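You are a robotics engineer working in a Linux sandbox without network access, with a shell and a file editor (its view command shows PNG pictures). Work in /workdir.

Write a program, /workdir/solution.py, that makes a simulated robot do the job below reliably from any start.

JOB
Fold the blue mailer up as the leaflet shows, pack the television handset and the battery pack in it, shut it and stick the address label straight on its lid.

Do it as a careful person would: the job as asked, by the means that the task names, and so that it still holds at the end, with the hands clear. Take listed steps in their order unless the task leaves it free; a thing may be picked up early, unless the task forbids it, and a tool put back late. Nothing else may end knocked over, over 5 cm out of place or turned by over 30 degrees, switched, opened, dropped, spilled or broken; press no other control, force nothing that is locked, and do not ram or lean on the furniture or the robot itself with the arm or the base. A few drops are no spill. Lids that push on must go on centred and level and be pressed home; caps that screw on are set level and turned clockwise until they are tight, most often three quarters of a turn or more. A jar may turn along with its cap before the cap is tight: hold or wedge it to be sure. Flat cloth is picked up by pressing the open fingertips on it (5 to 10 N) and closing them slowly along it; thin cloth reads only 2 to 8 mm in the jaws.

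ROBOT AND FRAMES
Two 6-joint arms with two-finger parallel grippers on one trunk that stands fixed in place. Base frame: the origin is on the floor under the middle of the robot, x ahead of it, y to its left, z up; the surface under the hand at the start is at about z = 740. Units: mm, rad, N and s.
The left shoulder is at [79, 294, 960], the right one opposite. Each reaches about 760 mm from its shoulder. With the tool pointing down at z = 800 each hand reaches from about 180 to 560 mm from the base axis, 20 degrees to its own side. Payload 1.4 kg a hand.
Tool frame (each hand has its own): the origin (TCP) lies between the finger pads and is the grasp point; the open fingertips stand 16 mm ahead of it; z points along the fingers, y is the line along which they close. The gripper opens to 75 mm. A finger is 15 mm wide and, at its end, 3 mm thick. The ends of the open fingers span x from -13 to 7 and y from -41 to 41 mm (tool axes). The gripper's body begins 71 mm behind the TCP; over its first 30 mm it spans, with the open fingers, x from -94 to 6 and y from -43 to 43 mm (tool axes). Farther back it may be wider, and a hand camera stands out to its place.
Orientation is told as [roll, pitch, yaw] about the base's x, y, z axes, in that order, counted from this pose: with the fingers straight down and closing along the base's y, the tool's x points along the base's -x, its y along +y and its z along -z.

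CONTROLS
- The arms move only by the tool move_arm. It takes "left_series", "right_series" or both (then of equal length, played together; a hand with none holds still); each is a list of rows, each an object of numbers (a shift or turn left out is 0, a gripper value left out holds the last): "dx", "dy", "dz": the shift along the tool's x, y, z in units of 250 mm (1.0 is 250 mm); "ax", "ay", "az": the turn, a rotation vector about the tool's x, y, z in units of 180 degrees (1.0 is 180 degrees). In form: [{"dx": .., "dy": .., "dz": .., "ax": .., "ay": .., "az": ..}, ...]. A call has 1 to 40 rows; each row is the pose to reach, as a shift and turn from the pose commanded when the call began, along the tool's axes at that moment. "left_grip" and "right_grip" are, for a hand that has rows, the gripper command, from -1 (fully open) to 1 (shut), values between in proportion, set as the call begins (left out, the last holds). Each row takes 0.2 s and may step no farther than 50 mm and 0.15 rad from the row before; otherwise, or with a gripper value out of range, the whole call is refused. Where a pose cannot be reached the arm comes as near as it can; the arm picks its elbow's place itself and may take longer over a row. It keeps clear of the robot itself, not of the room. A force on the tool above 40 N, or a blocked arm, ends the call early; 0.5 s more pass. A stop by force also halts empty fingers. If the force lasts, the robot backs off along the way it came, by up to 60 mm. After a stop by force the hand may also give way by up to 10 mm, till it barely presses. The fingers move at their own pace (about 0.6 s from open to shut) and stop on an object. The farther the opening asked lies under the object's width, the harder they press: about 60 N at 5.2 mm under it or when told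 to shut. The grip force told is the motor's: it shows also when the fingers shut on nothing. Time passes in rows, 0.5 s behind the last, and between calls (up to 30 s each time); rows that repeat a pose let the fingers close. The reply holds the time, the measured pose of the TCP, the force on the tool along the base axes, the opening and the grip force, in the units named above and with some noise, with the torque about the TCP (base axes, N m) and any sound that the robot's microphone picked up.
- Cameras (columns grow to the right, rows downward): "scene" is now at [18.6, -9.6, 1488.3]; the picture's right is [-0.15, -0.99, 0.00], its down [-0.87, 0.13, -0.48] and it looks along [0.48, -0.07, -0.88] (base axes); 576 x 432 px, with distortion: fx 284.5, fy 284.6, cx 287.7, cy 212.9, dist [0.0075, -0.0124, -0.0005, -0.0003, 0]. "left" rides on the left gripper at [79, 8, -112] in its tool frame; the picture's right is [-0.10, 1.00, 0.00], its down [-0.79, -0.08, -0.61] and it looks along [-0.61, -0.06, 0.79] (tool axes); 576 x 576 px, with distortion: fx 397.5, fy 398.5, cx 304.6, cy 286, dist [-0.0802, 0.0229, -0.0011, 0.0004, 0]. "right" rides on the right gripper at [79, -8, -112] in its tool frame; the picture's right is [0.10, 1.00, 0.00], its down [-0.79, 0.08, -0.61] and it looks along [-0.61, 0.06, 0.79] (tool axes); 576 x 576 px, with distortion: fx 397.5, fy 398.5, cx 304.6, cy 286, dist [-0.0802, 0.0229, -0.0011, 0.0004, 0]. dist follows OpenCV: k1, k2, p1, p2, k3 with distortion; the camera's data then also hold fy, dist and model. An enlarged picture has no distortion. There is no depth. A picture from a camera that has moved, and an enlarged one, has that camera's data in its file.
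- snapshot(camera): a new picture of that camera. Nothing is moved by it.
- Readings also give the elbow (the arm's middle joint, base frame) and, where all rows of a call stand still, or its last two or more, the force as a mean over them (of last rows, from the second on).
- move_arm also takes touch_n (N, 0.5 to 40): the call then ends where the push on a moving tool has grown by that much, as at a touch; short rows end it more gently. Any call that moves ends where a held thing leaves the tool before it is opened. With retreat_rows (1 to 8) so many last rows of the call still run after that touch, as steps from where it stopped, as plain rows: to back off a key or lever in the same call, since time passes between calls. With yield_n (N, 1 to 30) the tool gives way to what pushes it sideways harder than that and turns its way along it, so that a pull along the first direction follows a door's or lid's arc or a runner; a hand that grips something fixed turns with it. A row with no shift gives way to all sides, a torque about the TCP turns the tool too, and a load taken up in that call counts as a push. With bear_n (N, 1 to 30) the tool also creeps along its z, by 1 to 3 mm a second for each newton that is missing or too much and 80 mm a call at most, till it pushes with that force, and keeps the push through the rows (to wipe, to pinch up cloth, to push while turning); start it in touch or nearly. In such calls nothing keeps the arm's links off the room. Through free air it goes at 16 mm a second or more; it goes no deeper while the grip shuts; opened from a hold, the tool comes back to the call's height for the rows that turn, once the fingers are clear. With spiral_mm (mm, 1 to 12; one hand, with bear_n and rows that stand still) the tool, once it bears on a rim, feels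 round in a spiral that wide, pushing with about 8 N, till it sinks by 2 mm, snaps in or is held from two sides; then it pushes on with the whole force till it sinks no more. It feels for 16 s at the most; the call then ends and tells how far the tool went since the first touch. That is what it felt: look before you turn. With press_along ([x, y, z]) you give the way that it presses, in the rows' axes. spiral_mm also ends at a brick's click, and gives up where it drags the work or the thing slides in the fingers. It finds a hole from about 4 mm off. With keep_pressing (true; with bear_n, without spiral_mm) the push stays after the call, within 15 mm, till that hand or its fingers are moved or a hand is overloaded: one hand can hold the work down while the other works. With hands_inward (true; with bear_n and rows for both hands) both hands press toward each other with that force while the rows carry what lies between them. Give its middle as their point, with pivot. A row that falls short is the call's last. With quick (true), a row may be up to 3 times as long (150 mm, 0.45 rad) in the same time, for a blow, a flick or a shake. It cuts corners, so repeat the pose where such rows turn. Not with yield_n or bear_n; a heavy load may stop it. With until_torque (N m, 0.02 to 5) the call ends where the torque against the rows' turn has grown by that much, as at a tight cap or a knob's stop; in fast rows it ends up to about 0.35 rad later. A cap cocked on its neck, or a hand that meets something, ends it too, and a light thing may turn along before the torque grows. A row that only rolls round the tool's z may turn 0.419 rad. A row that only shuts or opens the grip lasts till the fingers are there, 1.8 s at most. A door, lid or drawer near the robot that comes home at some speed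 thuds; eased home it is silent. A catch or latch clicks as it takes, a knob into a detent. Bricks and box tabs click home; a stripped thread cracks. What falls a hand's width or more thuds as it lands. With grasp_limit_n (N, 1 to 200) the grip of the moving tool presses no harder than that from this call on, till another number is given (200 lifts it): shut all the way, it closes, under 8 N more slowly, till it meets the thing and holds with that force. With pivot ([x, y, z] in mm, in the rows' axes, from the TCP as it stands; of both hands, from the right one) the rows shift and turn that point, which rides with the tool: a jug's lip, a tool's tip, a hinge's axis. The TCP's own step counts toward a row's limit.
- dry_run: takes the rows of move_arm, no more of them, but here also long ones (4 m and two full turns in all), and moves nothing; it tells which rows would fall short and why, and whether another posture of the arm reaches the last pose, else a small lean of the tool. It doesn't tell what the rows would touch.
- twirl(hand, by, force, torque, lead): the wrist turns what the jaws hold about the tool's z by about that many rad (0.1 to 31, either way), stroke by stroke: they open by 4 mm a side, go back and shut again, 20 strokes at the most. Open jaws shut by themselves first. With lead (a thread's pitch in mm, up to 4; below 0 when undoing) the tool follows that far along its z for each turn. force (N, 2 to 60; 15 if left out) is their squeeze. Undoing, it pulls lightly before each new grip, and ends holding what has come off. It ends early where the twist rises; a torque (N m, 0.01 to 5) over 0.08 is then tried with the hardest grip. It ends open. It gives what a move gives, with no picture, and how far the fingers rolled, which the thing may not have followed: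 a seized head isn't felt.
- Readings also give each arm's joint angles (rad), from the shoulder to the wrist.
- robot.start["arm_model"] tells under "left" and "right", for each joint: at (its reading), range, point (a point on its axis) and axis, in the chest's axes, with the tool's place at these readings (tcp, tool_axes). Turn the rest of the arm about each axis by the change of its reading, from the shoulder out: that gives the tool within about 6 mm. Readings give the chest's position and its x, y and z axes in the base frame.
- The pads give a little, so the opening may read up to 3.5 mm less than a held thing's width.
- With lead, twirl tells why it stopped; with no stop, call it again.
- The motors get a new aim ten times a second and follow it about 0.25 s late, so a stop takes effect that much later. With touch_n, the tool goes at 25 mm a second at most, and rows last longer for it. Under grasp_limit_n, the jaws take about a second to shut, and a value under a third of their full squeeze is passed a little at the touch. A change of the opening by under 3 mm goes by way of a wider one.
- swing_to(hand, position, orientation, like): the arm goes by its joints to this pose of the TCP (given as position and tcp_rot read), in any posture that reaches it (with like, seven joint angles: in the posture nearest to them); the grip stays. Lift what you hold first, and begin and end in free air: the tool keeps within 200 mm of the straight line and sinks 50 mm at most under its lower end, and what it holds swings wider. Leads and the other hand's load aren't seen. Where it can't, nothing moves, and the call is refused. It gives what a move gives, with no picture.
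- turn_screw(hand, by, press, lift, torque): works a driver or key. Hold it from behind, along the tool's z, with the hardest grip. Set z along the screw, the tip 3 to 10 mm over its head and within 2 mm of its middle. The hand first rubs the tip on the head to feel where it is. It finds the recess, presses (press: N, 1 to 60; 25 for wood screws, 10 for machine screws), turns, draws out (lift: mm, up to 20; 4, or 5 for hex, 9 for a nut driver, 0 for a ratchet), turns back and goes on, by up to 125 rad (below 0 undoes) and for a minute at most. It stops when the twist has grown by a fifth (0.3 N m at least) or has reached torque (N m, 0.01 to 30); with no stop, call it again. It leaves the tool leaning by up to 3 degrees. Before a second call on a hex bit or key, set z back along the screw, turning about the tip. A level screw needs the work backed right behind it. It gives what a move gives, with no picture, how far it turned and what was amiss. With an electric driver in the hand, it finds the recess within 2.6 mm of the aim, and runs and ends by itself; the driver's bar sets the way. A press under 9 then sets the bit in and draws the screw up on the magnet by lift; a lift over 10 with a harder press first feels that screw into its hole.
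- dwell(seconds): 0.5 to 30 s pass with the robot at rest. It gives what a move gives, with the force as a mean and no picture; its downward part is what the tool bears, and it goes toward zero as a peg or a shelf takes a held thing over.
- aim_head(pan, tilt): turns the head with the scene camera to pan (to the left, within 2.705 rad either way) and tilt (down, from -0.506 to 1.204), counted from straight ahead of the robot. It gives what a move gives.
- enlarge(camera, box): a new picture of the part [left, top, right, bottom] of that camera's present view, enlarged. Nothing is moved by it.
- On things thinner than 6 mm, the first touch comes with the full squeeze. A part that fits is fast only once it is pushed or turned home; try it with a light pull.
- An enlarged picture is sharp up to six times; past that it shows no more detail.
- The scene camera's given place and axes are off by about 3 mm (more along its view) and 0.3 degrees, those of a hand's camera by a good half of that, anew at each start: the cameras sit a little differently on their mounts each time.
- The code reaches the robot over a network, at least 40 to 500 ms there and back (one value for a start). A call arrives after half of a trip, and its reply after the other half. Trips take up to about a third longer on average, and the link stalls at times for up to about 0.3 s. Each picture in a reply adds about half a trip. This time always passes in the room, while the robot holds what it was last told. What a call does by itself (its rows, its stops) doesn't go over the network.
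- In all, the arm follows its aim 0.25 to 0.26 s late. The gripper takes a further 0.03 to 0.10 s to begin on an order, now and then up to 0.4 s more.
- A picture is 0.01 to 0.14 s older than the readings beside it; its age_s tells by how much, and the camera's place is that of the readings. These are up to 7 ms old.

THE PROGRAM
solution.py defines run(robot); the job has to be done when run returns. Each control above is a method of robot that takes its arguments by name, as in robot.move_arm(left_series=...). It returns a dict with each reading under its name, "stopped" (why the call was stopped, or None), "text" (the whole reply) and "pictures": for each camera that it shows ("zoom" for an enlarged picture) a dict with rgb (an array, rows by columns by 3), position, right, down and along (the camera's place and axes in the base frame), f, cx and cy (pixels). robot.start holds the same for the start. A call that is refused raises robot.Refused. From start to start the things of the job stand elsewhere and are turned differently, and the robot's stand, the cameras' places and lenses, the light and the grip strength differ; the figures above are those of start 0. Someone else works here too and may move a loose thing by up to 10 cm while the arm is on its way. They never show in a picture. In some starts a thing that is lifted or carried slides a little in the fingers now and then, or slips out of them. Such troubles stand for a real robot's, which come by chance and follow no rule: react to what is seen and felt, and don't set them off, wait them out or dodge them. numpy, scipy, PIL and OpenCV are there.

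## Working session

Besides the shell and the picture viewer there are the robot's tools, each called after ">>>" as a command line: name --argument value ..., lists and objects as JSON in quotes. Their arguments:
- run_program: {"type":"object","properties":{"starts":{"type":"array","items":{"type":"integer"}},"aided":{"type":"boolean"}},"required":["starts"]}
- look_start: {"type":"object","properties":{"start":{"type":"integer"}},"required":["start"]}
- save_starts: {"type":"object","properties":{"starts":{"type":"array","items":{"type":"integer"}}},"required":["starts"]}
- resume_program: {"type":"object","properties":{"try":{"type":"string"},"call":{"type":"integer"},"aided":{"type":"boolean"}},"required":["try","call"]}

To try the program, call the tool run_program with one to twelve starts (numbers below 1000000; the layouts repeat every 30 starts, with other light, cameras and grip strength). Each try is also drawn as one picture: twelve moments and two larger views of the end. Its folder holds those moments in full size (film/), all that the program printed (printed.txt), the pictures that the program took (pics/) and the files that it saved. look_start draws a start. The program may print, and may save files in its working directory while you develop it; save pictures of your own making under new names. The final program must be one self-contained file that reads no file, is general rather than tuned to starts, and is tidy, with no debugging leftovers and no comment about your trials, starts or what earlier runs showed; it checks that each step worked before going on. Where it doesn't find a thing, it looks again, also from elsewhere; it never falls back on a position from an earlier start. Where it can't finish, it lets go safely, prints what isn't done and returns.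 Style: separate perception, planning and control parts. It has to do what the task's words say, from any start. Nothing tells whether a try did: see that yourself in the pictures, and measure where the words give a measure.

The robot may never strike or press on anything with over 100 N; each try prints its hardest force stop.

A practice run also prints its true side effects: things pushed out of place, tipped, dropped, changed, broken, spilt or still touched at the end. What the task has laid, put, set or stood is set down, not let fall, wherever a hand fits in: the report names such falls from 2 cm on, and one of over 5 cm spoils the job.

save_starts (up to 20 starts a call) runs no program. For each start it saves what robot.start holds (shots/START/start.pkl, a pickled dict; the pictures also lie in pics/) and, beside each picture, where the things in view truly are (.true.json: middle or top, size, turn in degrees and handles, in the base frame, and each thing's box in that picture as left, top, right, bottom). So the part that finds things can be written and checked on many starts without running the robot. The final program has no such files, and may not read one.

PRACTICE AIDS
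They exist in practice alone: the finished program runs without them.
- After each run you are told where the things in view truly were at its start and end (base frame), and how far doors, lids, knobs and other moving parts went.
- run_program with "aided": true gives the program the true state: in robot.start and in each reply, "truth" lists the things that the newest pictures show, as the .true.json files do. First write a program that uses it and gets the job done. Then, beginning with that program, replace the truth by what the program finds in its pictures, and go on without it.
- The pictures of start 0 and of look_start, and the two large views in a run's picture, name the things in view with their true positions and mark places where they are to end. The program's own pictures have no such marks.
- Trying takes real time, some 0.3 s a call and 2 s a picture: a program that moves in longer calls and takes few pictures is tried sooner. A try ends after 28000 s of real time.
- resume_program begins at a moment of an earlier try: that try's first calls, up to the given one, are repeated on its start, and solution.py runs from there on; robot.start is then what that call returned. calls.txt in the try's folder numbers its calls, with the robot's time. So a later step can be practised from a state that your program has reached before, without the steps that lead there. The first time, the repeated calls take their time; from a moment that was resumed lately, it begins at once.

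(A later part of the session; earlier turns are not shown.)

```bash
cd /workdir; cat src/f_walls.py; cat src/i_run.py
```

```text
    # ---- sliding the blank ----

    def slide(self, path, points):
        """Press both hands on the card and take it through the places of a path."""
        tracks = {}
        for side, point in points.items():
            spots = [place.world(point) for place in path]
            drags = [10 * TABLE_FRICTION * step / max(np.linalg.norm(step), 15)
                     for step in np.diff(spots, axis=0)]
            tracks[side] = [Way(spot, dragging(side, spot), drag - 10 * UP)
                            for spot, drag in zip(spots, [np.zeros(3)] + drags)]
        self.reach({side: track[0].moved(UP * 14) for side, track in tracks.items()},
                   dict.fromkeys(SIDES, 0))
        self.bear({side: track[0] for side, track in tracks.items()}, 10)
        self.go({side: [replace(track[0], force=track[1].force)] + track[1:] for side, track in tracks.items()},
                step=15)
        for _ in range(4):
            lags = {side: (track[-1].point - self.hands[side].point()) * (1, 1, 0)
                    for side, track in tracks.items()}
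            if max(map(np.linalg.norm, lags.values())) < 5:
                break
            self.go({side: [self.hands[side].way.moved(lag, self.hands[side].way.force, 2)]
                     for side, lag in lags.items()})
        self.lift_off(SIDES)

    def square_up(self, goal):
        """Slide and turn the flat blank to the place where it is folded."""
        for _ in range(8):
            self.find_blank()
            place = self.mailer.place
            if place.distance(goal) < 12 and abs(wrap(place.yaw - goal.yaw)) < 4:
                return
            path = route(place, goal, *hindrances(self.eyes.scene()))
            beyond = [abs(p.yaw - place.yaw) > 52 for p in path] + [True]
            path = path[:beyond.index(True)]
            self.slide(path, drag_points(path))
        raise Setback("the blank does not follow the hands")

    # ---- the back wall ----

    def open_wing(self):
        holder = self.mailer.way((-70, 170, CARD), tool(-V, 22, unit(V + U)))
        self.pry(RIGHT, ("wing", RIGHT), (138.5, 177), turn(V, -4) @ tool(-V, 6, V), holder, 54)
        self.go({RIGHT: [self.hands[RIGHT].way.moved(self.mailer.place.axes @ vec(34, 0, -15))]}, step=12)
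        self.mailer.angles["wing", RIGHT] = rest_after(54)
        self.lift_off(SIDES)

    def grip_wing(self, holder):
        """Hold the base down with the left hand and take the right wing in the other."""
        mailer, gap = self.mailer, 42
        grip = on_wing(mailer, mailer.angles["back"], mailer.angles["lid"], 0)
        if mailer.angles["back"] < 15:
            lower = TIP - vec(0, gap / 2 + 3, 0)
            ways = [replace(grip, point=mailer.place.world(point), at=lower)
                    for point in ((160, 155, 45), (156, 178, 12), (152, 178, 3), (118, 178, 3))]
        else:
            ways = [grip.moved(-back * grip.axes @ UP) for back in (48, 0)]
        self.reach({LEFT: holder.moved(UP * 14), RIGHT: ways[0]}, {RIGHT: gap, LEFT: 0})
        self.bear({LEFT: holder}, 16)
        self.go({RIGHT: ways[1:]}, step=10)
        self.go({RIGHT: [grip.moved(rows=5)]}, {RIGHT: 0})

    def release_wing(self, wall, lid):
        """Let the creases spring back to about the given angles, and draw the fingers off."""
        free = on_wing(self.mailer, wall, lid, 0)
        self.go({RIGHT: [free]}, step=15)
        self.go({}, {RIGHT: 30})
        self.go({RIGHT: [free.moved(-50 * free.axes @ UP)]})
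        self.lift_off(SIDES)

    def raise_lid(self):
        """Fold the back wall far enough for the lid to stay off the table."""
        mailer = self.mailer
        self.grip_wing(mailer.way((15, -22, CARD), tool(-U, 14, heading(30))))
        self.go({RIGHT: [on_wing(mailer, wall, min(80 - wall, 0))
                        for wall in between(mailer.angles["back"], 96)]}, step=15)
        self.body.wait(3)
        self.go({RIGHT: [on_wing(mailer, 75, 0, 0.5)]}, step=15)
        self.release_wing(49, -2)

    def fold_back_wall(self):
        """Take the wall over by the lid's wing; the lid stays upright and so bends back."""
        mailer = self.mailer
        rest, lid = mailer.angles["back"], mailer.angles["lid"]
        self.grip_wing(mailer.way((15, -32, CARD), tool(-U, 22, heading(50))))
        self.go({LEFT: [self.hands[LEFT].way.moved(force=mailer.place.axes @ V * 3 - UP * 18)],
                 RIGHT: [on_wing(mailer, wall, np.interp(wall, (80, WALL_STOP), (lid, -62)))
                        for wall in between(rest, WALL_STOP + 7)]}, step=15)
        self.crease(RIGHT)
        self.go({RIGHT: [on_wing(mailer, 112, -48, 0.4)]}, step=15)
        self.release_wing(86, -33)

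    def shift_to(self, goal):
        """Slide the blank, whose side walls still lie flat, a short way."""
        place = self.mailer.place
        goal = replace(goal, yaw=place.yaw + wrap(goal.yaw - place.yaw))
        self.slide([place, goal], {side: vec(128 * side, -12, CARD) for side in SIDES})

    # ---- the front wall and the ears ----

    def prop_front_wall(self):
        """Tip the blank up by its lid and let its front edge down on the left fingers."""
        mailer = self.mailer
        prop = mailer.way((FRONT_EDGE[0] + 9, FRONT_EDGE[1] + 10, 2), at_front_wall(0))
        self.reach({RIGHT: tipping(mailer, -10), LEFT: prop.moved(mailer.place.axes @ vec(0, -26, 12))},
                   dict.fromkeys(SIDES, 0))
        self.go({RIGHT: [tipping(mailer, angle) for angle in between(-10, 25, 4)]})
        DEV.get("hook", lambda *_: 0)("tipped")  # DEV
        self.go({LEFT: [prop.moved(UP * 5, rows=5), prop.moved(force=-3 * UP, rows=4)]})
        self.go({RIGHT: [tipping(mailer, angle) for angle in between(25, -8, 5)]})
        DEV.get("hook", lambda *_: 0)("let down")  # DEV
        mailer.place = replace(mailer.place, x=mailer.place.x + 4)

    def fold_front_wall(self):
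        mailer, ahead = self.mailer, self.mailer.place.axes @ V
        first = max(mailer.angles["front"], 16)
        flat = mailer.angles["front"] < 12
        if flat:
            self.prop_front_wall()
        else:
            self.reach({LEFT: behind_front_wall(mailer, first, 0).moved(-14 * ahead)}, {LEFT: 0})
        holder = mailer.way((10, 8, CARD), tool(heading(-14), 27, -U), -20 * UP)
        self.reach({RIGHT: holder.moved(UP * 30)}, {RIGHT: 0})
        left = self.hands[LEFT].way
        self.go({RIGHT: [holder.moved(UP * 14), holder.moved(UP * 4, -UP * 2, 5), replace(holder, rows=8)],
                 LEFT: [left, left, left.moved(force=flat * (4 * ahead - 3 * UP))]})
        DEV.get("hook", lambda *_: 0)("propped")  # DEV
        ways = [behind_front_wall(mailer, angle) for angle in (first, *between(first, WALL_STOP, 6))]
        ways[0].rows = 6
        self.go({LEFT: ways, RIGHT: [resisting(holder, way) for way in ways]}, step=15)
        DEV.get("hook", lambda *_: 0)("over")  # DEV
        self.crease(LEFT)
        self.go({LEFT: [behind_front_wall(mailer, *way) for way in ((112, 0.4), (80, 0), (60, 0))]},
                step=15)
        self.lift_off(SIDES, 70)

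    def fold_ears(self, side, walls):
        mailer = self.mailer
        holder = mailer.way((-140 * side, -12, CARD), tool(-side * U - 0.4 * V, 22, side * U))
        self.reach({-side: holder.moved(UP * 14), side: watching(mailer.place, side)}, dict.fromkeys(SIDES, 0))
        self.bear({-side: holder}, 14)
        for wall in walls:
            rest = mailer.angles[wall + " ear", side]
            self.twist_ear(side, wall, self.nudge_back_ear(side) if wall == "back" and rest < 28 else rest)
        self.lift_off([-side], 70)

    def nudge_back_ear(self, side):
        """Push a back ear out from under the wing; tell the angle at which it will rest."""
        mailer, top = self.mailer, 92
        rest, outward = mailer.angles["back ear", side], mailer.place.axes @ U * side
        start = behind_ear(mailer, side, rest, 0, 13)
        self.reach({side: start.moved(40 * outward)})
        self.go({side: [start] + [behind_ear(mailer, side, a) for a in between(rest, top)]}, step=12)
        self.go({side: [self.hands[side].way.moved(force=self.hands[side].way.force, rows=4),
                        behind_ear(mailer, side, 60, 0), behind_ear(mailer, side, 40, 0).moved(35 * outward)]})
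        self.lift_off([side], 70)
        return rest_after(top) - 4

    def twist_ear(self, side, wall, rest):
        """Take an ear in the fingers and turn it far enough for it to rest square to its wall."""
        mailer, first = self.mailer, max(rest, 14)
        grip = on_ear(mailer, wall, side, first)
        astride = replace(grip, point=on_ear(mailer, wall, side, rest).point)
        self.reach({side: astride.moved(-48 * astride.axes @ UP)}, {side: 34})
        self.go({side: [astride]}, step=15)
        self.go({side: [grip.moved(rows=5)]}, {side: 0}, grasp_limit_n=25)
        self.go({side: [on_ear(mailer, wall, side, angle) for angle in between(first, 150)]})
        self.body.wait(10)
        self.go({side: [on_ear(mailer, wall, side, angle) for angle in between(150, 90)]})
        self.go({}, {side: 18}, grasp_limit_n=200)
        self.lift_off([side], 55)

    # ---- the side walls ----

    def roll_side_wall(self, side):
        mailer, holder = self.mailer, holding(self.mailer, -side)
        inner, edge, upright = ("inner", side), vec(side * 224.5, 0), at_side_wall(side, 4, -4)
        u, _, w = np.abs(folded(mailer.angles, inner, (*edge, 0)))
        creased = mailer.angles["outer", side] > 35 and mailer.angles["top", side] + mailer.angles[inner] > 50
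        strokes = (STRADDLE, *TUCK) if creased else (WEDGE, LIFT, *TUCK)
        if w < 13:
            self.pry(side, inner, edge, upright, holder, 54)
        else:
            first = rolling(mailer, side, strokes[0])[0].moved()
            if u > 185 and not creased:
                first = mailer.way((side * (u + 12), 0, np.clip(w - 12, 4, 50)), upright)
            self.reach({side: first, -side: holder.moved(UP * 14)}, {side: strokes[0][0], -side: 0})
            self.bear({-side: holder})
        for stroke in strokes:
            DEV["chunk"] = DEV.get("roll chunk", 40)  # DEV
            self.body.insist({side: rolling(mailer, side, stroke)}, {side: stroke[0]}, step=10)
            if stroke is WEDGE and u > 185 and self.hands[side].push() @ mailer.place.axes @ U * side > -0.8:
                raise Setback("a side wall slipped off the finger")
        locked = self.lock_tabs(side)
        self.lift_off([side], 100)
        self.lift_off([-side], 80)
        if not locked:
            raise Setback("a side wall's tabs did not click home")
        self.locked.add(side)

    def lock_tabs(self, side):
        """Pinch the wall and stroke it downward till both of its tabs have clicked."""
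        mailer, move, clicks = self.mailer, self.body.insist, self.body.clicks
        for grip in (15, 15, 21):
            move({side: [pinching(mailer, side, 24, 2, 3)]}, {side: 10.5})
            move({side: [pinching(mailer, side, 24, 4, 6)]}, {side: 0}, grasp_limit_n=grip)
            rolled = self.hands[side].gap > 2.5 * CARD
            if rolled:
                move({side: [pinching(mailer, side, height, grip - 1) for height in (20, 12, 5)]})
                move({side: [pinching(mailer, side, 7, 0, 3)]})
            move({}, {side: 22}, grasp_limit_n=200)
            if self.body.clicks >= clicks + 2 or not rolled:
                break
        return self.body.clicks >= clicks + 2

    # ---- choosing the next step from what is seen ----

    def lies_at(self, goal, within=14.0, turned=5.0):
        place = self.mailer.place
        return place.distance(goal) < within and abs(wrap(place.yaw - goal.yaw)) < turned

    def next_fold(self):
        """The next step toward the open tray; None once that stands."""
        angles = self.mailer.angles
        if angles["back"] < 35:
            if not self.lies_at(FLAT_PLACE):
                return Step("slide the blank", lambda: self.shift_to(FLAT_PLACE))
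            if angles["wing", RIGHT] < 19:
                return Step("raise a wing", self.open_wing, {("wing", RIGHT): 30})
            return Step("raise the lid", self.raise_lid, {"back": 47, "lid": 0, ("wing", RIGHT): 28})
        if not self.locked and max(angles["outer", side] for side in SIDES) < 15 and not self.lies_at(WORK_PLACE):
            return Step("slide the blank", lambda: self.shift_to(WORK_PLACE))
        if len(self.locked) == 1 and not self.lies_at(WORK_PLACE, 22, 7):
            return Step("slide the tray", lambda: self.bring_tray(WORK_PLACE))
        if not self.locked and angles["back"] < 77:
            return Step("fold the back wall", self.fold_back_wall,
                        {"back": 84, "lid": -34, ("wing", RIGHT): 23, ("back ear", LEFT): -19, ("back ear", RIGHT): -19})
        if not self.locked and angles["front"] < 77:
            return Step("fold the front wall", self.fold_front_wall,
                        {"front": 83, ("front ear", LEFT): -19, ("front ear", RIGHT): -19})
        for side in (LEFT, RIGHT):
            walls = [wall for wall in ("front", "back") if angles[wall + " ear", side] < 72]
            if walls and side not in self.locked and angles["outer", side] < 30:
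                return Step(f"fold the {HAND_NAME[side]} ears", lambda: self.fold_ears(side, walls),
                            {(wall + " ear", side): 89 for wall in walls})
        for side in SIDES:
            if side not in self.locked:
                return Step(f"roll the {HAND_NAME[side]} wall", lambda: self.roll_side_wall(side),
                            {("outer", side): 90, ("top", side): 82, ("inner", side): 98})
        return None

    def next_packing(self):
        for thing in (HANDSET, BATTERY):
            if thing not in self.packed:
                if self.holder or not self.lies_at(WORK_PLACE, 22, 7):
                    return Step("slide the tray", lambda: self.bring_tray(WORK_PLACE))
                return Step(f"pack the {thing.name}", lambda: self.fetch(thing))
        return None

    def fetch(self, thing):
        place = self.locate(thing)
        if self.choose_grasp(place, PACKING[thing][0], (PACKING[thing][1],)) is None:
            self.stow(thing, place)
            place = self.locate(thing)
        self.pack(thing, place)
        self.packed.add(thing)

    def next_shutting(self):
        """The next step toward the shut lid; None once it is shut."""
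        angles = self.mailer.angles
        slope = angles["back"] + angles["lid"]
        if slope > 174:
            return None
        if slope < 100:
            jobs = [(angles["flap"] < 52, RIGHT, LID_PLACES,
                     Step("fold the tuck flap", self.fold_flap, {"flap": 63}))]
            for side in SIDES:
                wing, name = ("wing", side), HAND_NAME[side]
                jobs += [(angles[wing] < 45, side, WING_PLACES,
                          Step(f"turn the {name} wing", partial(self.fold_wing, side), {wing: 58})),
                         (angles[wing] < 84, side, LID_PLACES,
                          Step(f"crease the {name} wing", partial(self.flatten_wing, side), {wing: 92}))]
            for wanted, side, places, step in jobs:
                if wanted and (self.holder != -side or not self.lies_at(places[side], 20, 7)):
                    return Step("slide the tray to " + step.name, lambda: self.bring_tray(places[side], -side))
                if wanted:
                    return step
        if self.holder or not self.lies_at(SHUT_PLACE, 20, 6):
            return Step("slide the tray", lambda: self.bring_tray(SHUT_PLACE))
        if slope < 122:
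            return Step("crease the lid", self.crease_lid, {"back": 90, "lid": 48})
        return Step("tuck the lid in", self.tuck_flap, {"back": 91, "lid": 90, "flap": 88})

    def work_through(self, choose):
        """Do the steps that are chosen, looking after each, until none is left."""
        attempts = Counter()
        while step := choose():
            attempts[step.name] += 1
            if attempts[step.name] > MOST_ATTEMPTS:
                raise Setback(f"could not {step.name}")
            log(f"--- {step.name} (call {DEV['n']})")  # DEV
            try:
                step.act()
            except Setback as setback:
                print(f"Trying to {step.name}: {setback}.")
                log("!!! setback", setback)  # DEV
                self.recover()
            self.look(step.expected)
            DEV.get("after", lambda *_: 0)(self, step)  # DEV

    def recover(self):
        """Put down what is carried, let go of the card and draw both hands back."""
        self.holder = None
        if self.carried and self.hands[LEFT].gap > 30:
            with suppress(Setback):
                self.lay_aside(self.hands[LEFT].point() + 10 * UP)
        self.carried = None
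        for side, hand in self.hands.items():
            with suppress(Setback):
                hand.resync()
                self.body.insist({side: [hand.way.moved(rows=3)]}, {side: min(hand.gap + 14, OPEN)},
                                 grasp_limit_n=200)
                if hand.point()[2] < TABLE + 120:
                    back = hand.way.moved(-45 * hand.way.axes @ UP)
                    self.body.insist({side: [back, self.overhead(side, back, 130)]}, step=20)

    def persist(self, act):
        """Try something until it works."""
        for attempts_left in reversed(range(MOST_ATTEMPTS)):
            try:
                return act()
            except Setback as setback:
                log("!!! setback", setback)  # DEV
                self.recover()
                if not attempts_left:
                    raise
                print(f"Trying again: {setback}.")

    def survey(self, stations):
        self.find_blank()
        self.calibrate(stations(self.mailer.place))

    def clear_table(self):
        for thing in (HANDSET, BATTERY):
            self.locate(thing)
        for thing in (HANDSET, BATTERY):
            if in_the_way(thing, self.things[thing]):
                self.stow(thing, self.things[thing])

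    def prepare(self):
        """Calibrate the hands, clear the table and bring the blank to where it is folded."""
        self.body.call("aim_head", pan=0.0, tilt=1.07)
        self.persist(partial(self.survey, first_stations))
        self.persist(self.clear_table)
        self.persist(partial(self.square_up, FLAT_PLACE))
        self.persist(partial(self.survey, working_stations))
```

```bash
cd /workdir; cat src/a_geometry.py src/d_control.py src/e_job.py
```

```text
"""Fold the blue mailer, pack the handset and the battery pack, shut it and label it.

Lengths are in mm, forces in N and angles in degrees unless a name says otherwise.
The mailer's frame has u along its long side (to the right when the lid points away
from the robot), v toward the lid and w up from the table.
"""
import re
from collections import Counter, namedtuple
from contextlib import suppress
from copy import copy
from dataclasses import dataclass, field, replace
from functools import partial

import cv2
import numpy as np
from scipy import ndimage, sparse
from scipy.optimize import least_squares
from scipy.sparse.csgraph import dijkstra
from scipy.spatial.transform import Rotation


class Setback(Exception):
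    """A step did not work; it may be tried again."""


class Slip(Setback):
    """What the fingers held has left them."""


# ======================================================================================
# Geometry: frames, the mailer's panels and the arms
# ======================================================================================

TABLE = 740.0
CARD = 2.2
LEFT, RIGHT = -1, 1
SIDES = (RIGHT, LEFT)
HAND_NAME = {LEFT: "left", RIGHT: "right"}
U, V, UP = np.eye(3)
TOOL_DOWN = np.diag([-1.0, 1.0, -1.0])


def vec(*values):
    return np.array(values, float)


def unit(v):
    return v / np.linalg.norm(v, axis=-1, keepdims=True)


def rotation(rotvec):
    """Rotation matrix of a rotation vector in rad."""
    angle = np.sqrt(np.dot(rotvec, rotvec))
    if angle < 1e-12:
        return np.eye(3)
    x, y, z = np.asarray(rotvec) / angle
    cross = np.array([[0, -z, y], [z, 0, -x], [-y, x, 0]])
    return np.eye(3) + np.sin(angle) * cross + (1 - np.cos(angle)) * cross @ cross


def rotvec(matrix):
    return Rotation.from_matrix(matrix).as_rotvec()


def turn(axis, degrees):
    return rotation(np.radians(degrees) * axis)


def cos(degrees):
    return np.cos(np.radians(degrees))


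def sin(degrees):
    return np.sin(np.radians(degrees))


def wrap(degrees, period=360.0):
    return (degrees + period / 2) % period - period / 2


@dataclass
class Place:
    """Where a thing lies on the table."""
    x: float
    y: float
    yaw: float

    @property
    def axes(self):
        return turn(UP, self.yaw)

    @property
    def origin(self):
        return vec(self.x, self.y, TABLE)

    def world(self, points):
        return np.asarray(points, float) @ self.axes.T + self.origin

    def local(self, points):
        return (points - self.origin) @ self.axes

    def distance(self, other):
        return np.hypot(self.x - other.x, self.y - other.y)


Panel = namedtuple("Panel", "parent hinge axis outline")


def _panels():
    """The blank's panels, parents first, with their outlines as it lies flat."""
    panels = {}

    def add(name, parent, hinge, axis, outline):
        flat = np.array([(u, v, CARD / 2) for u, v in outline], float)
        if np.cross(flat, np.roll(flat, -1, 0))[:, 2].sum() < 0:
            flat = flat[::-1]
        panels[name] = Panel(parent, vec(*hinge, CARD / 2), axis, flat)

    def across(half):
        return half + [(-u, v) for u, v in half[::-1]]

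    def along(side, half):
        return [(side * u, v) for u, v in half + [(u, -v) for u, v in half[::-1]]]

    add("base", None, (0, 0), U, across([(98.3, -54), (98.3, 54)]))
    add("front", "base", (0, -54), -U, across([(95, -54), (95, -114.5), (10.3, -114.5)]))
    add("back", "base", (0, 54), U, across([(95, 54), (95, 115.2)]))
    add("lid", "back", (0, 115.2), U, across([(87, 115.2), (87, 220)]))
    corner = [(62 + 20 * cos(a), 253.3 + 20 * sin(a)) for a in (0, 30, 60, 90)]
    add("flap", "lid", (0, 220), U, across([(82, 220)] + corner))
    ear = [(95, 56.8), (141.5, 56.8), (144.2, 59.5), (144.2, 97), (119.5, 110.5), (95, 112.3)]
    wing = [(87, 117.3), (97, 119.5), (107, 124.5), (117, 133), (126, 143.5), (133, 153.5),
            (138.5, 163), (138.5, 194), (87, 211.5)]
    for s in SIDES:
        add(("front ear", s), "front", (95 * s, 0), -s * V, [(s * u, -v) for u, v in ear])
        add(("back ear", s), "back", (95 * s, 0), -s * V, [(s * u, v) for u, v in ear])
        add(("wing", s), "lid", (87 * s, 0), -s * V, [(s * u, v) for u, v in wing])
        add(("outer", s), "base", (98.3 * s, 0), -s * V, along(s, [(98.3, 55), (159.3, 55)]))
        add(("top", s), ("outer", s), (159.3 * s, 0), -s * V, along(s, [(159.3, 52), (166, 51.6)]))
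        add(("inner", s), ("top", s), (166 * s, 0), -s * V, along(s, [(166, 51.6), (224.5, 48.3)]))
    return panels


PANELS = _panels()


def panel_frames(angles):
    """For each panel the rotation and shift that take its flat points to the folded ones."""
    frames = {"base": (np.eye(3), np.zeros(3))}
    for name, panel in PANELS.items():
        if panel.parent is not None:
            axes, shift = frames[panel.parent]
            fold = turn(panel.axis, angles.get(name, 0.0))
            frames[name] = axes @ fold, shift + axes @ (panel.hinge - fold @ panel.hinge)
    return frames


def folded(angles, name, point):
    """Where a point (u, v, w) of the flat blank, on the given panel, is after folding."""
    axes, shift = panel_frames(angles)[name]
    return axes @ np.asarray(point, float) + shift


class Arm:
    """Kinematics of one arm's six moving joints (rad), from the robot's own model."""
    MOVING = [0, 1, 3, 4, 5, 6]

    def __init__(self, model, chest):
        self.home = np.array(model["at"])[self.MOVING]
        self.low, self.high = np.array(model["range"])[self.MOVING].T
        self.points = np.array(model["point"])[self.MOVING] + chest
        self.axes = unit(np.array(model["axis"])[self.MOVING])
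        self.tcp = np.array(model["tcp"]) + chest
        self.tool = Rotation.from_matrix(np.array(model["tool_axes"]).T).as_matrix()

    def chain(self, q):
        """The TCP, the tool's axes, and a point on each joint's axis with that axis."""
        total, shift, points, axes = np.eye(3), np.zeros(3), [], []
        for point, axis, angle in zip(self.points, self.axes, q - self.home):
            points.append(total @ point + shift)
            axes.append(total @ axis)
            step = rotation(axis * angle)
            shift = shift + total @ (point - step @ point)
            total = total @ step
        return total @ self.tcp + shift, total @ self.tool, np.array(points), np.array(axes)

    def pose(self, q):
        return self.chain(q)[:2]

    def jacobian(self, q, at):
        tcp, tool, points, axes = self.chain(q)
        return np.vstack([np.cross(axes, tcp + tool @ at - points).T, axes.T])

    def solve(self, tcp, tool, q):
        """The joint angles near q that reach a pose, and what is left of the error."""
        weights = vec(1, 1, 1, 200, 200, 200)
        for _ in range(40):
            now, now_tool, points, axes = self.chain(q)
            error = np.r_[tcp - now, rotvec(tool @ now_tool.T)] * weights
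            if np.abs(error).max() < 0.03:
                break
            jacobian = np.vstack([np.cross(axes, now - points).T, axes.T]) * weights[:, None]
            step = np.linalg.solve(jacobian.T @ jacobian + 25 * np.eye(6), jacobian.T @ error)
            q = np.clip(q + step * min(1, 0.5 / np.abs(step).max()), self.low, self.high)
        return q, np.abs(error).max()


# ======================================================================================
# Control: the two hands
# ======================================================================================

STIFFNESS = vec(80, 80, 80, 10, 10, 10) * 1000      # of the joints, N mm / rad
FRICTION = vec(350, 1050, 950, 70, 70, 70)          # of the joints, N mm
MOST_BEND = vec(142, 0.43)                          # mm, rad: beyond it an arm counts as blocked
MOST_ROWS = 40

TRUNK = vec(153, 851)                               # front and top of the trunk's plate
HULL = np.array([(87, 0, -122, 32), (0, 0, 0, 26), (0, 0, -40, 45), (-44, 0, -110, 50),
                 (-44, 0, -166, 50)] + [(x, y, -80, 29) for x in (-81, -5) for y in (-50, 50)])

Row = namedtuple("Row", "tcp axes goal drift way")


def apart(a, b):
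    """Distance and angle (rad) between two poses."""
    return np.linalg.norm(a.tcp - b.tcp), np.linalg.norm(rotvec(a.axes.T @ b.axes))


def blend(a, b, share):
    """A row part of the way from one row to the next."""
    twist = rotvec(a.axes.T @ b.axes)
    return b._replace(tcp=a.tcp + (b.tcp - a.tcp) * share, axes=a.axes @ rotation(twist * share))


def trunk_gap(tcp, axes):
    """The room between the trunk and balls that enclose the hand."""
    out = (tcp + HULL[:, :3] @ axes.T)[:, ::2] - TRUNK
    return (np.linalg.norm(out.clip(0), axis=1) + out.max(1).clip(None, 0) - HULL[:, 3]).min()


class Hand:
    """One arm: what it reads, how far off that reading is, and what it was last told."""

    def __init__(self, side, start):
        self.side, self.name = side, HAND_NAME[side]
        self.arm = Arm(start["arm_model"][self.name], vec(*start["chest position"]))
        self.offset = np.zeros(6)
        self.sag = np.zeros(6)
        self.lead = np.zeros(6)
        self.astray = False
        self.read(start)
        self.resync()

    def read(self, reply):
        self.read_tcp = vec(*reply[self.name + "_position"])
        self.read_axes = (Rotation.from_euler("xyz", reply[self.name + "_tcp_rot"]).as_matrix()
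                          @ TOOL_DOWN)
        joints = vec(*reply[self.name + "_joint angles"])[Arm.MOVING]
        self.joints = self.arm.solve(self.read_tcp, self.read_axes, joints)[0]
        self.force = vec(*reply[self.name + "_wrist_force"])
        self.gap = reply[self.name + "_finger_gap"]

    def pose(self):
        return self.arm.pose(self.joints + self.offset)

    def point(self, at=TIP):
        tcp, axes = self.pose()
        return tcp + axes @ at

    @property
    def way(self):
        return self.told.way

    def push(self):
        """The force that the fingers exert, judged by how far the joints are deflected."""
        command = self.arm.solve(self.told.tcp, self.told.axes, self.joints)[0]
        torque = STIFFNESS * (command - self.joints - self.sag) - FRICTION * self.told.drift
        levers = self.arm.jacobian(self.joints + self.offset, self.way.at)[:3].T
        return np.linalg.lstsq(levers / FRICTION[:, None], torque / FRICTION, rcond=None)[0]

    def slack(self, way):
        """How many degrees the joints are from their limits at a way; below zero out of reach."""
        joints, start = self.arm.home, Way(*self.arm.pose(self.arm.home), at=np.zeros(3))
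        for share in (0.3, 0.6, 1):
            stage = start.toward(way, share)
            joints, error = self.arm.solve(stage.tcp, stage.axes, joints)
        joints = joints - self.offset
        room = np.degrees(np.minimum(joints - self.arm.low, self.arm.high - joints).min())
        return min(room - error, trunk_gap(way.tcp, way.axes))

    def resync(self):
        """After a stop the arm's aim is where it stands."""
        way = Way(self.point(), self.pose()[1])
        self.told = Row(self.read_tcp, self.read_axes, self.joints, np.zeros(6), way)

    def fall_short(self, rows, short):
        """A call ended between two rows: the arm's aim is known only roughly."""
        share = np.clip(1 - short / max(apart(*rows)[0], 0.1), 0, 1)
        self.told, self.astray = blend(*rows, share), True

    def recalibrate(self, offset):
        self.offset = offset
        tcp, axes = self.arm.pose(self.told.goal + offset)
        self.told = self.told._replace(way=Way(tcp + axes @ TIP, axes))

    def learn_sag(self):
        self.sag = np.clip(self.sag + 0.6 * (self.told.goal - self.joints), -0.03, 0.03)

    def learn_lead(self):
        """Aim beyond the present way by what the joints lag, for as long as the push lasts."""
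        self.lead = np.clip(self.lead + self.told.goal - self.joints, -0.2, 0.2)

    def plan(self, ways):
        """Commands that make the soft joints follow the ways and push as they say."""
        goal, drift, rows = self.told.goal, self.told.drift, []
        low, high = self.arm.low + 0.02, self.arm.high - 0.02
        for way in ways:
            true, error = self.arm.solve(way.tcp, way.axes, goal + self.offset)
            if error > 6:
                raise Setback(f"the {self.name} hand does not reach {way.point.round()}")
            drift = np.clip(drift + (true - self.offset - goal) / 0.004, -1, 1)
            goal = true - self.offset
            jacobian = self.arm.jacobian(true, way.at)
            bend = jacobian[:3].T @ way.force / STIFFNESS
            strain = np.linalg.norm((jacobian @ bend).reshape(2, 3), axis=1) / MOST_BEND
            self.lead = self.lead * way.force.any()
            command = goal + self.sag + self.lead + bend / max(*strain, 1) + FRICTION * drift / STIFFNESS
            rows.append(Row(*self.arm.pose(np.clip(command, low, high)), goal, drift, way))
        return rows

    def series(self, rows):
        tcp, axes = self.told.tcp, self.told.axes
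        steps = [np.r_[axes.T @ (row.tcp - tcp) / 250, rotvec(axes.T @ row.axes) / np.pi]
                 for row in rows]
        return [dict(zip(("dx", "dy", "dz", "ax", "ay", "az"), step.tolist())) for step in steps]


class Body:
    """Moves both hands along ways given in the base frame."""

    def __init__(self, robot):
        self.robot = robot
        self.hands = {side: Hand(side, robot.start) for side in SIDES}
        self.clicks = 0

    def call(self, name, **arguments):
        reply = getattr(self.robot, name)(**arguments)
        if "left_position" in reply:
            for hand in self.hands.values():
                hand.read(reply)
        self.clicks += "".join(re.findall(r"heard:.*", reply["text"])).count("click")
        trace(self, name, reply)  # DEV
        return reply

    def wait(self, seconds):
        self.call("dwell", seconds=seconds)

    def go(self, ways, gaps=None, step=30.0, free=False, **options):
        """Play the ways of one or both hands together; `free` says that they end in free air."""
        gaps = gaps or {}
        ways = {**{side: [self.hands[side].way] for side in gaps}, **ways}
        rows = self._rows(self._interpolated(ways, step))
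        check_rows(self, rows)  # DEV
        grips = {HAND_NAME[side] + "_grip": 1 - 2 * gap / OPEN for side, gap in gaps.items()}
        most = MOST_ROWS
        most = DEV.pop("chunk", most)  # DEV
        for first in range(0, len(next(iter(rows.values()))), most):
            part = {side: rows[side][first:first + most] for side in rows}
            series = {HAND_NAME[s] + "_series": self.hands[s].series(part[s]) for s in part}
            before = {side: self.hands[side].told for side in part}
            for side in part:
                self.hands[side].told = part[side][-1]
            reply = self.call("move_arm", **series, **grips, **options)
            if reply["stopped"]:
                for hand in self.hands.values():
                    hand.resync()
                raise (Slip if "left the tool" in reply["stopped"] else Setback)(reply["stopped"])
            short = re.search(r"out of reach.*?\(row (\d+):.*?short by ([\d.]+) mm", reply["text"])
            if short:
                index = int(short[1]) - 1
                for side in part:
                    self.hands[side].fall_short(([before[side]] + part[side])[index:index + 2],
                                                float(short[2]))
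                if first + index < len(rows[side]) - 3:
                    raise Setback("a hand could not follow its way")
        if free:
            for side in rows:
                self.settle(self.hands[side])

    def insist(self, ways, gaps=None, **options):
        """Go on to the ends of the ways even if card that lay between the fingers gives way."""
        for _ in range(4):
            try:
                return self.go(ways, gaps, **options)
            except Slip:
                ways = {side: track[-1:] for side, track in ways.items()}

    def settle(self, hand):
        """In free air: restore the arm's aim if a row fell short, else learn how it sags."""
        if hand.astray:
            angles = Rotation.from_matrix(hand.told.axes @ TOOL_DOWN).as_euler("xyz")
            try:
                self.call("swing_to", hand=hand.name, position=hand.told.tcp.tolist(),
                          orientation=angles.tolist(), like=np.insert(hand.joints, 2, 0).tolist())
            except self.robot.Refused as refusal:
                raise Setback(f"the {hand.name} hand does not reach its place") from refusal
            hand.astray = False
        else:
            hand.learn_sag()

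    def _interpolated(self, ways, step):
        legs = max(map(len, ways.values()))
        tracks = {side: [self.hands[side].way] + track + track[-1:] * (legs - len(track))
                  for side, track in ways.items()}
        fine = {side: [] for side in ways}
        for leg in range(legs):
            pairs = {side: track[leg:leg + 2] for side, track in tracks.items()}
            count = 1
            for a, b in pairs.values():
                shift, angle = apart(a, b)
                count = max(count, b.rows if b is not a else 1, shift / step, angle / 0.12,
                            np.linalg.norm(a.force - b.force) / 5)
            count = int(np.ceil(count))
            for side, (a, b) in pairs.items():
                fine[side] += [a.toward(b, (i + 1) / count) for i in range(count)]
        return fine

    def _rows(self, ways):
        plans = {side: self.hands[side].plan(track) for side, track in ways.items()}
        rows = {side: [self.hands[side].told] for side in plans}
        for targets in zip(*plans.values()):
            strides = [apart(rows[side][-1], row) for side, row in zip(plans, targets)]
            count = int(np.ceil(max(max(shift / 48, angle / 0.145, 1) for shift, angle in strides)))
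            for side, row in zip(plans, targets):
                last = rows[side][-1]
                rows[side] += [blend(last, row, (i + 1) / count) for i in range(count)]
        return {side: track[1:] + track[-1:] for side, track in rows.items()}


class Eyes:
    """Takes pictures, with the cameras' poses corrected."""

    def __init__(self, body):
        self.body = body
        pictures = body.robot.start["pictures"]
        self.calibration = Calibration(body.hands, pictures)
        self.overview = Picture(pictures["scene"])

    def scene(self, points=None):
        """The head's view, enlarged to the given points."""
        if points is None:
            data = self.body.call("snapshot", camera="scene")["pictures"]["scene"]
            self.overview = Picture(data)
        else:
            pixels, size = self.overview.project(points), self.overview.size
            low = np.clip(pixels.min(0) - 10, 0, size - 40)
            high = np.clip(pixels.max(0) + 10, low + 40, size)
            box = np.r_[low, high].round().astype(int).tolist()
            data = self.body.call("enlarge", camera="scene", box=box)["pictures"]["zoom"]
        return self.calibration.picture(Calibration.SCENE, data)

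    def hand(self, side):
        name = HAND_NAME[side]
        return self.calibration.picture(side, self.body.call("snapshot", camera=name)["pictures"][name])


# ======================================================================================
# The job
# ======================================================================================

MOST_ATTEMPTS = 5
Step = namedtuple("Step", "name act expected", defaults=[{}])


class Job:
    def __init__(self, robot):
        self.body = Body(robot)
        self.hands = self.body.hands
        self.go = self.body.go
        self.eyes = Eyes(self.body)
        self.mailer = None
        self.holder = None          # the hand that grips the tray's wall
        self.carried = None         # the thing in the left hand, and its grasp
        self.things = {}            # where the loose things were last seen
        self.packed = set()
        self.locked = set()         # the side walls whose tabs have clicked

    # ---- moves that all steps share ----

    @staticmethod
    def parking(side):
        return Way(vec(250, -330 * side, 985), TOOL_DOWN)

    def park(self, sides=SIDES, gaps=None):
        self.go({side: [self.parking(side)] for side in sides}, gaps, step=45, free=True)

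    def withdraw(self):
        """Take the free hands to where their cameras see the whole mailer; tell which they are."""
        sides = [side for side in SIDES if side != self.holder]
        self.go({side: [watching(self.mailer.place, side)] for side in sides}, step=45, free=True)
        return sides

    def overhead(self, side, way, height=110.0):
        """A way above another one, drawn in toward the shoulder to stay within reach."""
        rise = max(TABLE + height - way.point[2], 0)
        inward = unit((self.parking(side).point - way.point) * (1, 1, 0))
        return way.moved(UP * rise + inward * max(rise - 60, 0) * 0.6)

    def reach(self, ways, gaps=None):
        """Bring hands from above to ways that lie in free air."""
        tracks = {side: [self.overhead(side, way), self.overhead(side, way, 75), way]
                  for side, way in ways.items()}
        self.go(tracks, gaps, step=45, free=True)

    def bear(self, ways, force=None):
        """Set the fingers down softly from just above their ways and press."""
        self.go({side: [way.moved(UP * 3, rows=2), way.moved(force=-UP * 2, rows=4),
                        way.moved(force=-UP * 4, rows=2), way.moved(force=-UP * force) if force else way]
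                 for side, way in ways.items()})

    def lift_off(self, sides, height=50.0):
        """Take the load off the fingers where they stand, and raise them."""
        tracks = {}
        for side in sides:
            way = self.hands[side].way
            way = replace(way, point=self.hands[side].point(way.at))
            tracks[side] = [way.moved(force=UP * way.force[2] / 2), way.moved(UP * 4, rows=2),
                            way.moved(UP * height)]
        self.go(tracks)

    def crease(self, side):
        """Push harder if a fold has not gone all the way; hold it, easing off as the crease gives."""
        hand = self.hands[side]
        way = hand.way
        for _ in range(2):
            if (way.point - hand.point(way.at)) @ unit(way.force) > 4:
                hand.learn_lead()
                self.go({side: [way.moved(force=way.force, rows=4)]})
        self.go({side: [way.moved(force=0.9 * way.force, rows=30)]})
        self.body.wait(6)

    def pry(self, side, name, edge, axes, holder, top):
        """Raise a flat panel by friction on its edge, and keep the finger behind it."""
        inward = self.mailer.place.axes @ np.cross(PANELS[name].axis, UP)
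        ways = [replace(prying(self.mailer, name, edge, slope, axes), rows=2)
                for slope in (0, 0, *between(0, top, 6))]
        outside = ways[0].moved(-9 * inward - UP)
        holder = holder.moved(force=-20 * UP)
        self.reach({side: outside.moved(UP * 14), -side: holder.moved(UP * 14)},
                   dict.fromkeys(SIDES, 0))
        self.bear({-side: holder})
        for _ in range(4):
            self.bear({side: outside}, 4)
            self.go({side: [ways[0].moved(force=ways[0].force - 4 * UP, rows=9)],
                     -side: [resisting(holder, ways[0])]})
            DEV["chunk"] = DEV.get("pry chunk", 40)  # DEV
            self.go({side: ways, -side: [resisting(holder, way) for way in ways]})
            if self.hands[side].push() @ inward > 1.0:
                return
            self.go({side: [ways[-1].moved(-20 * inward), outside.moved(20 * UP)], -side: [holder]})
        raise Setback("an edge of the card keeps slipping off the finger")

    # ---- finding the blank and calibrating the hands ----

    def find_blank(self):
        """Find the flat blank with the hands out of the way."""
        self.park(gaps=dict.fromkeys(SIDES, 0))
        coarse = match_blank(self.eyes.scene())
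        if coarse is None:
            raise Setback("the flat blank is not in view")
        picture = self.eyes.scene(coarse.world(RIM_POINTS))
        place = fit_blank(picture, coarse)
        if place is None:
            raise Setback("the blank's outline does not fit")
        self.mailer = Mailer(place, dict.fromkeys(PANELS, 0.0))
        DEV["place"] = place  # DEV

    def calibrate(self, stations):
        pictures, place = [], self.mailer.place
        for ways in stations:
            self.go({side: [way] for side, way in ways.items()}, step=45, free=True)
            pictures += [(side, self.eyes.hand(side)) for side in ways]
        self.park()
        pictures.append((Calibration.SCENE, self.eyes.scene(place.world(RIM_POINTS))))
        after = fit_blank(pictures[-1][1], place)
        if after is None or after.distance(place) > 3 or abs(after.yaw - place.yaw) > 1:
            raise Setback("the blank was moved during the calibration")
        calibration = self.eyes.calibration
        counts = calibration.learn(after, pictures)
        self.mailer.place = Place(*calibration.places[-1])
        if min(counts[side] for side in SIDES) < 2:
            raise Setback("a hand's camera did not see enough of the blank")

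    # ---- finding the loose things ----

    def locate(self, thing):
        """Look for a thing with the head, then with the hand on its side out of the way and as the eye."""
        side = RIGHT if thing is LABEL else LEFT
        region = np.array([(x, -y * side, TABLE) for x in (200, 680) for y in (60, 600)])
        self.park([side])
        place = find_thing(self.eyes.scene(region), thing)
        for x, y in ((330, 150), (300, 400), (430, 260), (230, 280)):
            if place is None:
                station = viewing(vec(x, -y * side, TABLE + 190), vec(x + 130, -(y + 40) * side, TABLE))
                self.go({side: [station]}, {side: OPEN}, step=45, free=True)
                place = find_thing(self.eyes.scene(region), thing) or find_thing(self.eyes.hand(side), thing)
        if place is None:
            raise Setback(f"the {thing.name} is not in view")
        self.things[thing] = place
        return place

    def locate_closely(self, thing, near):
        """Look at a thing with the hand that hovers over it; None if that does not show it."""
        return find_thing(self.eyes.hand(RIGHT if thing is LABEL else LEFT), thing, near)
```

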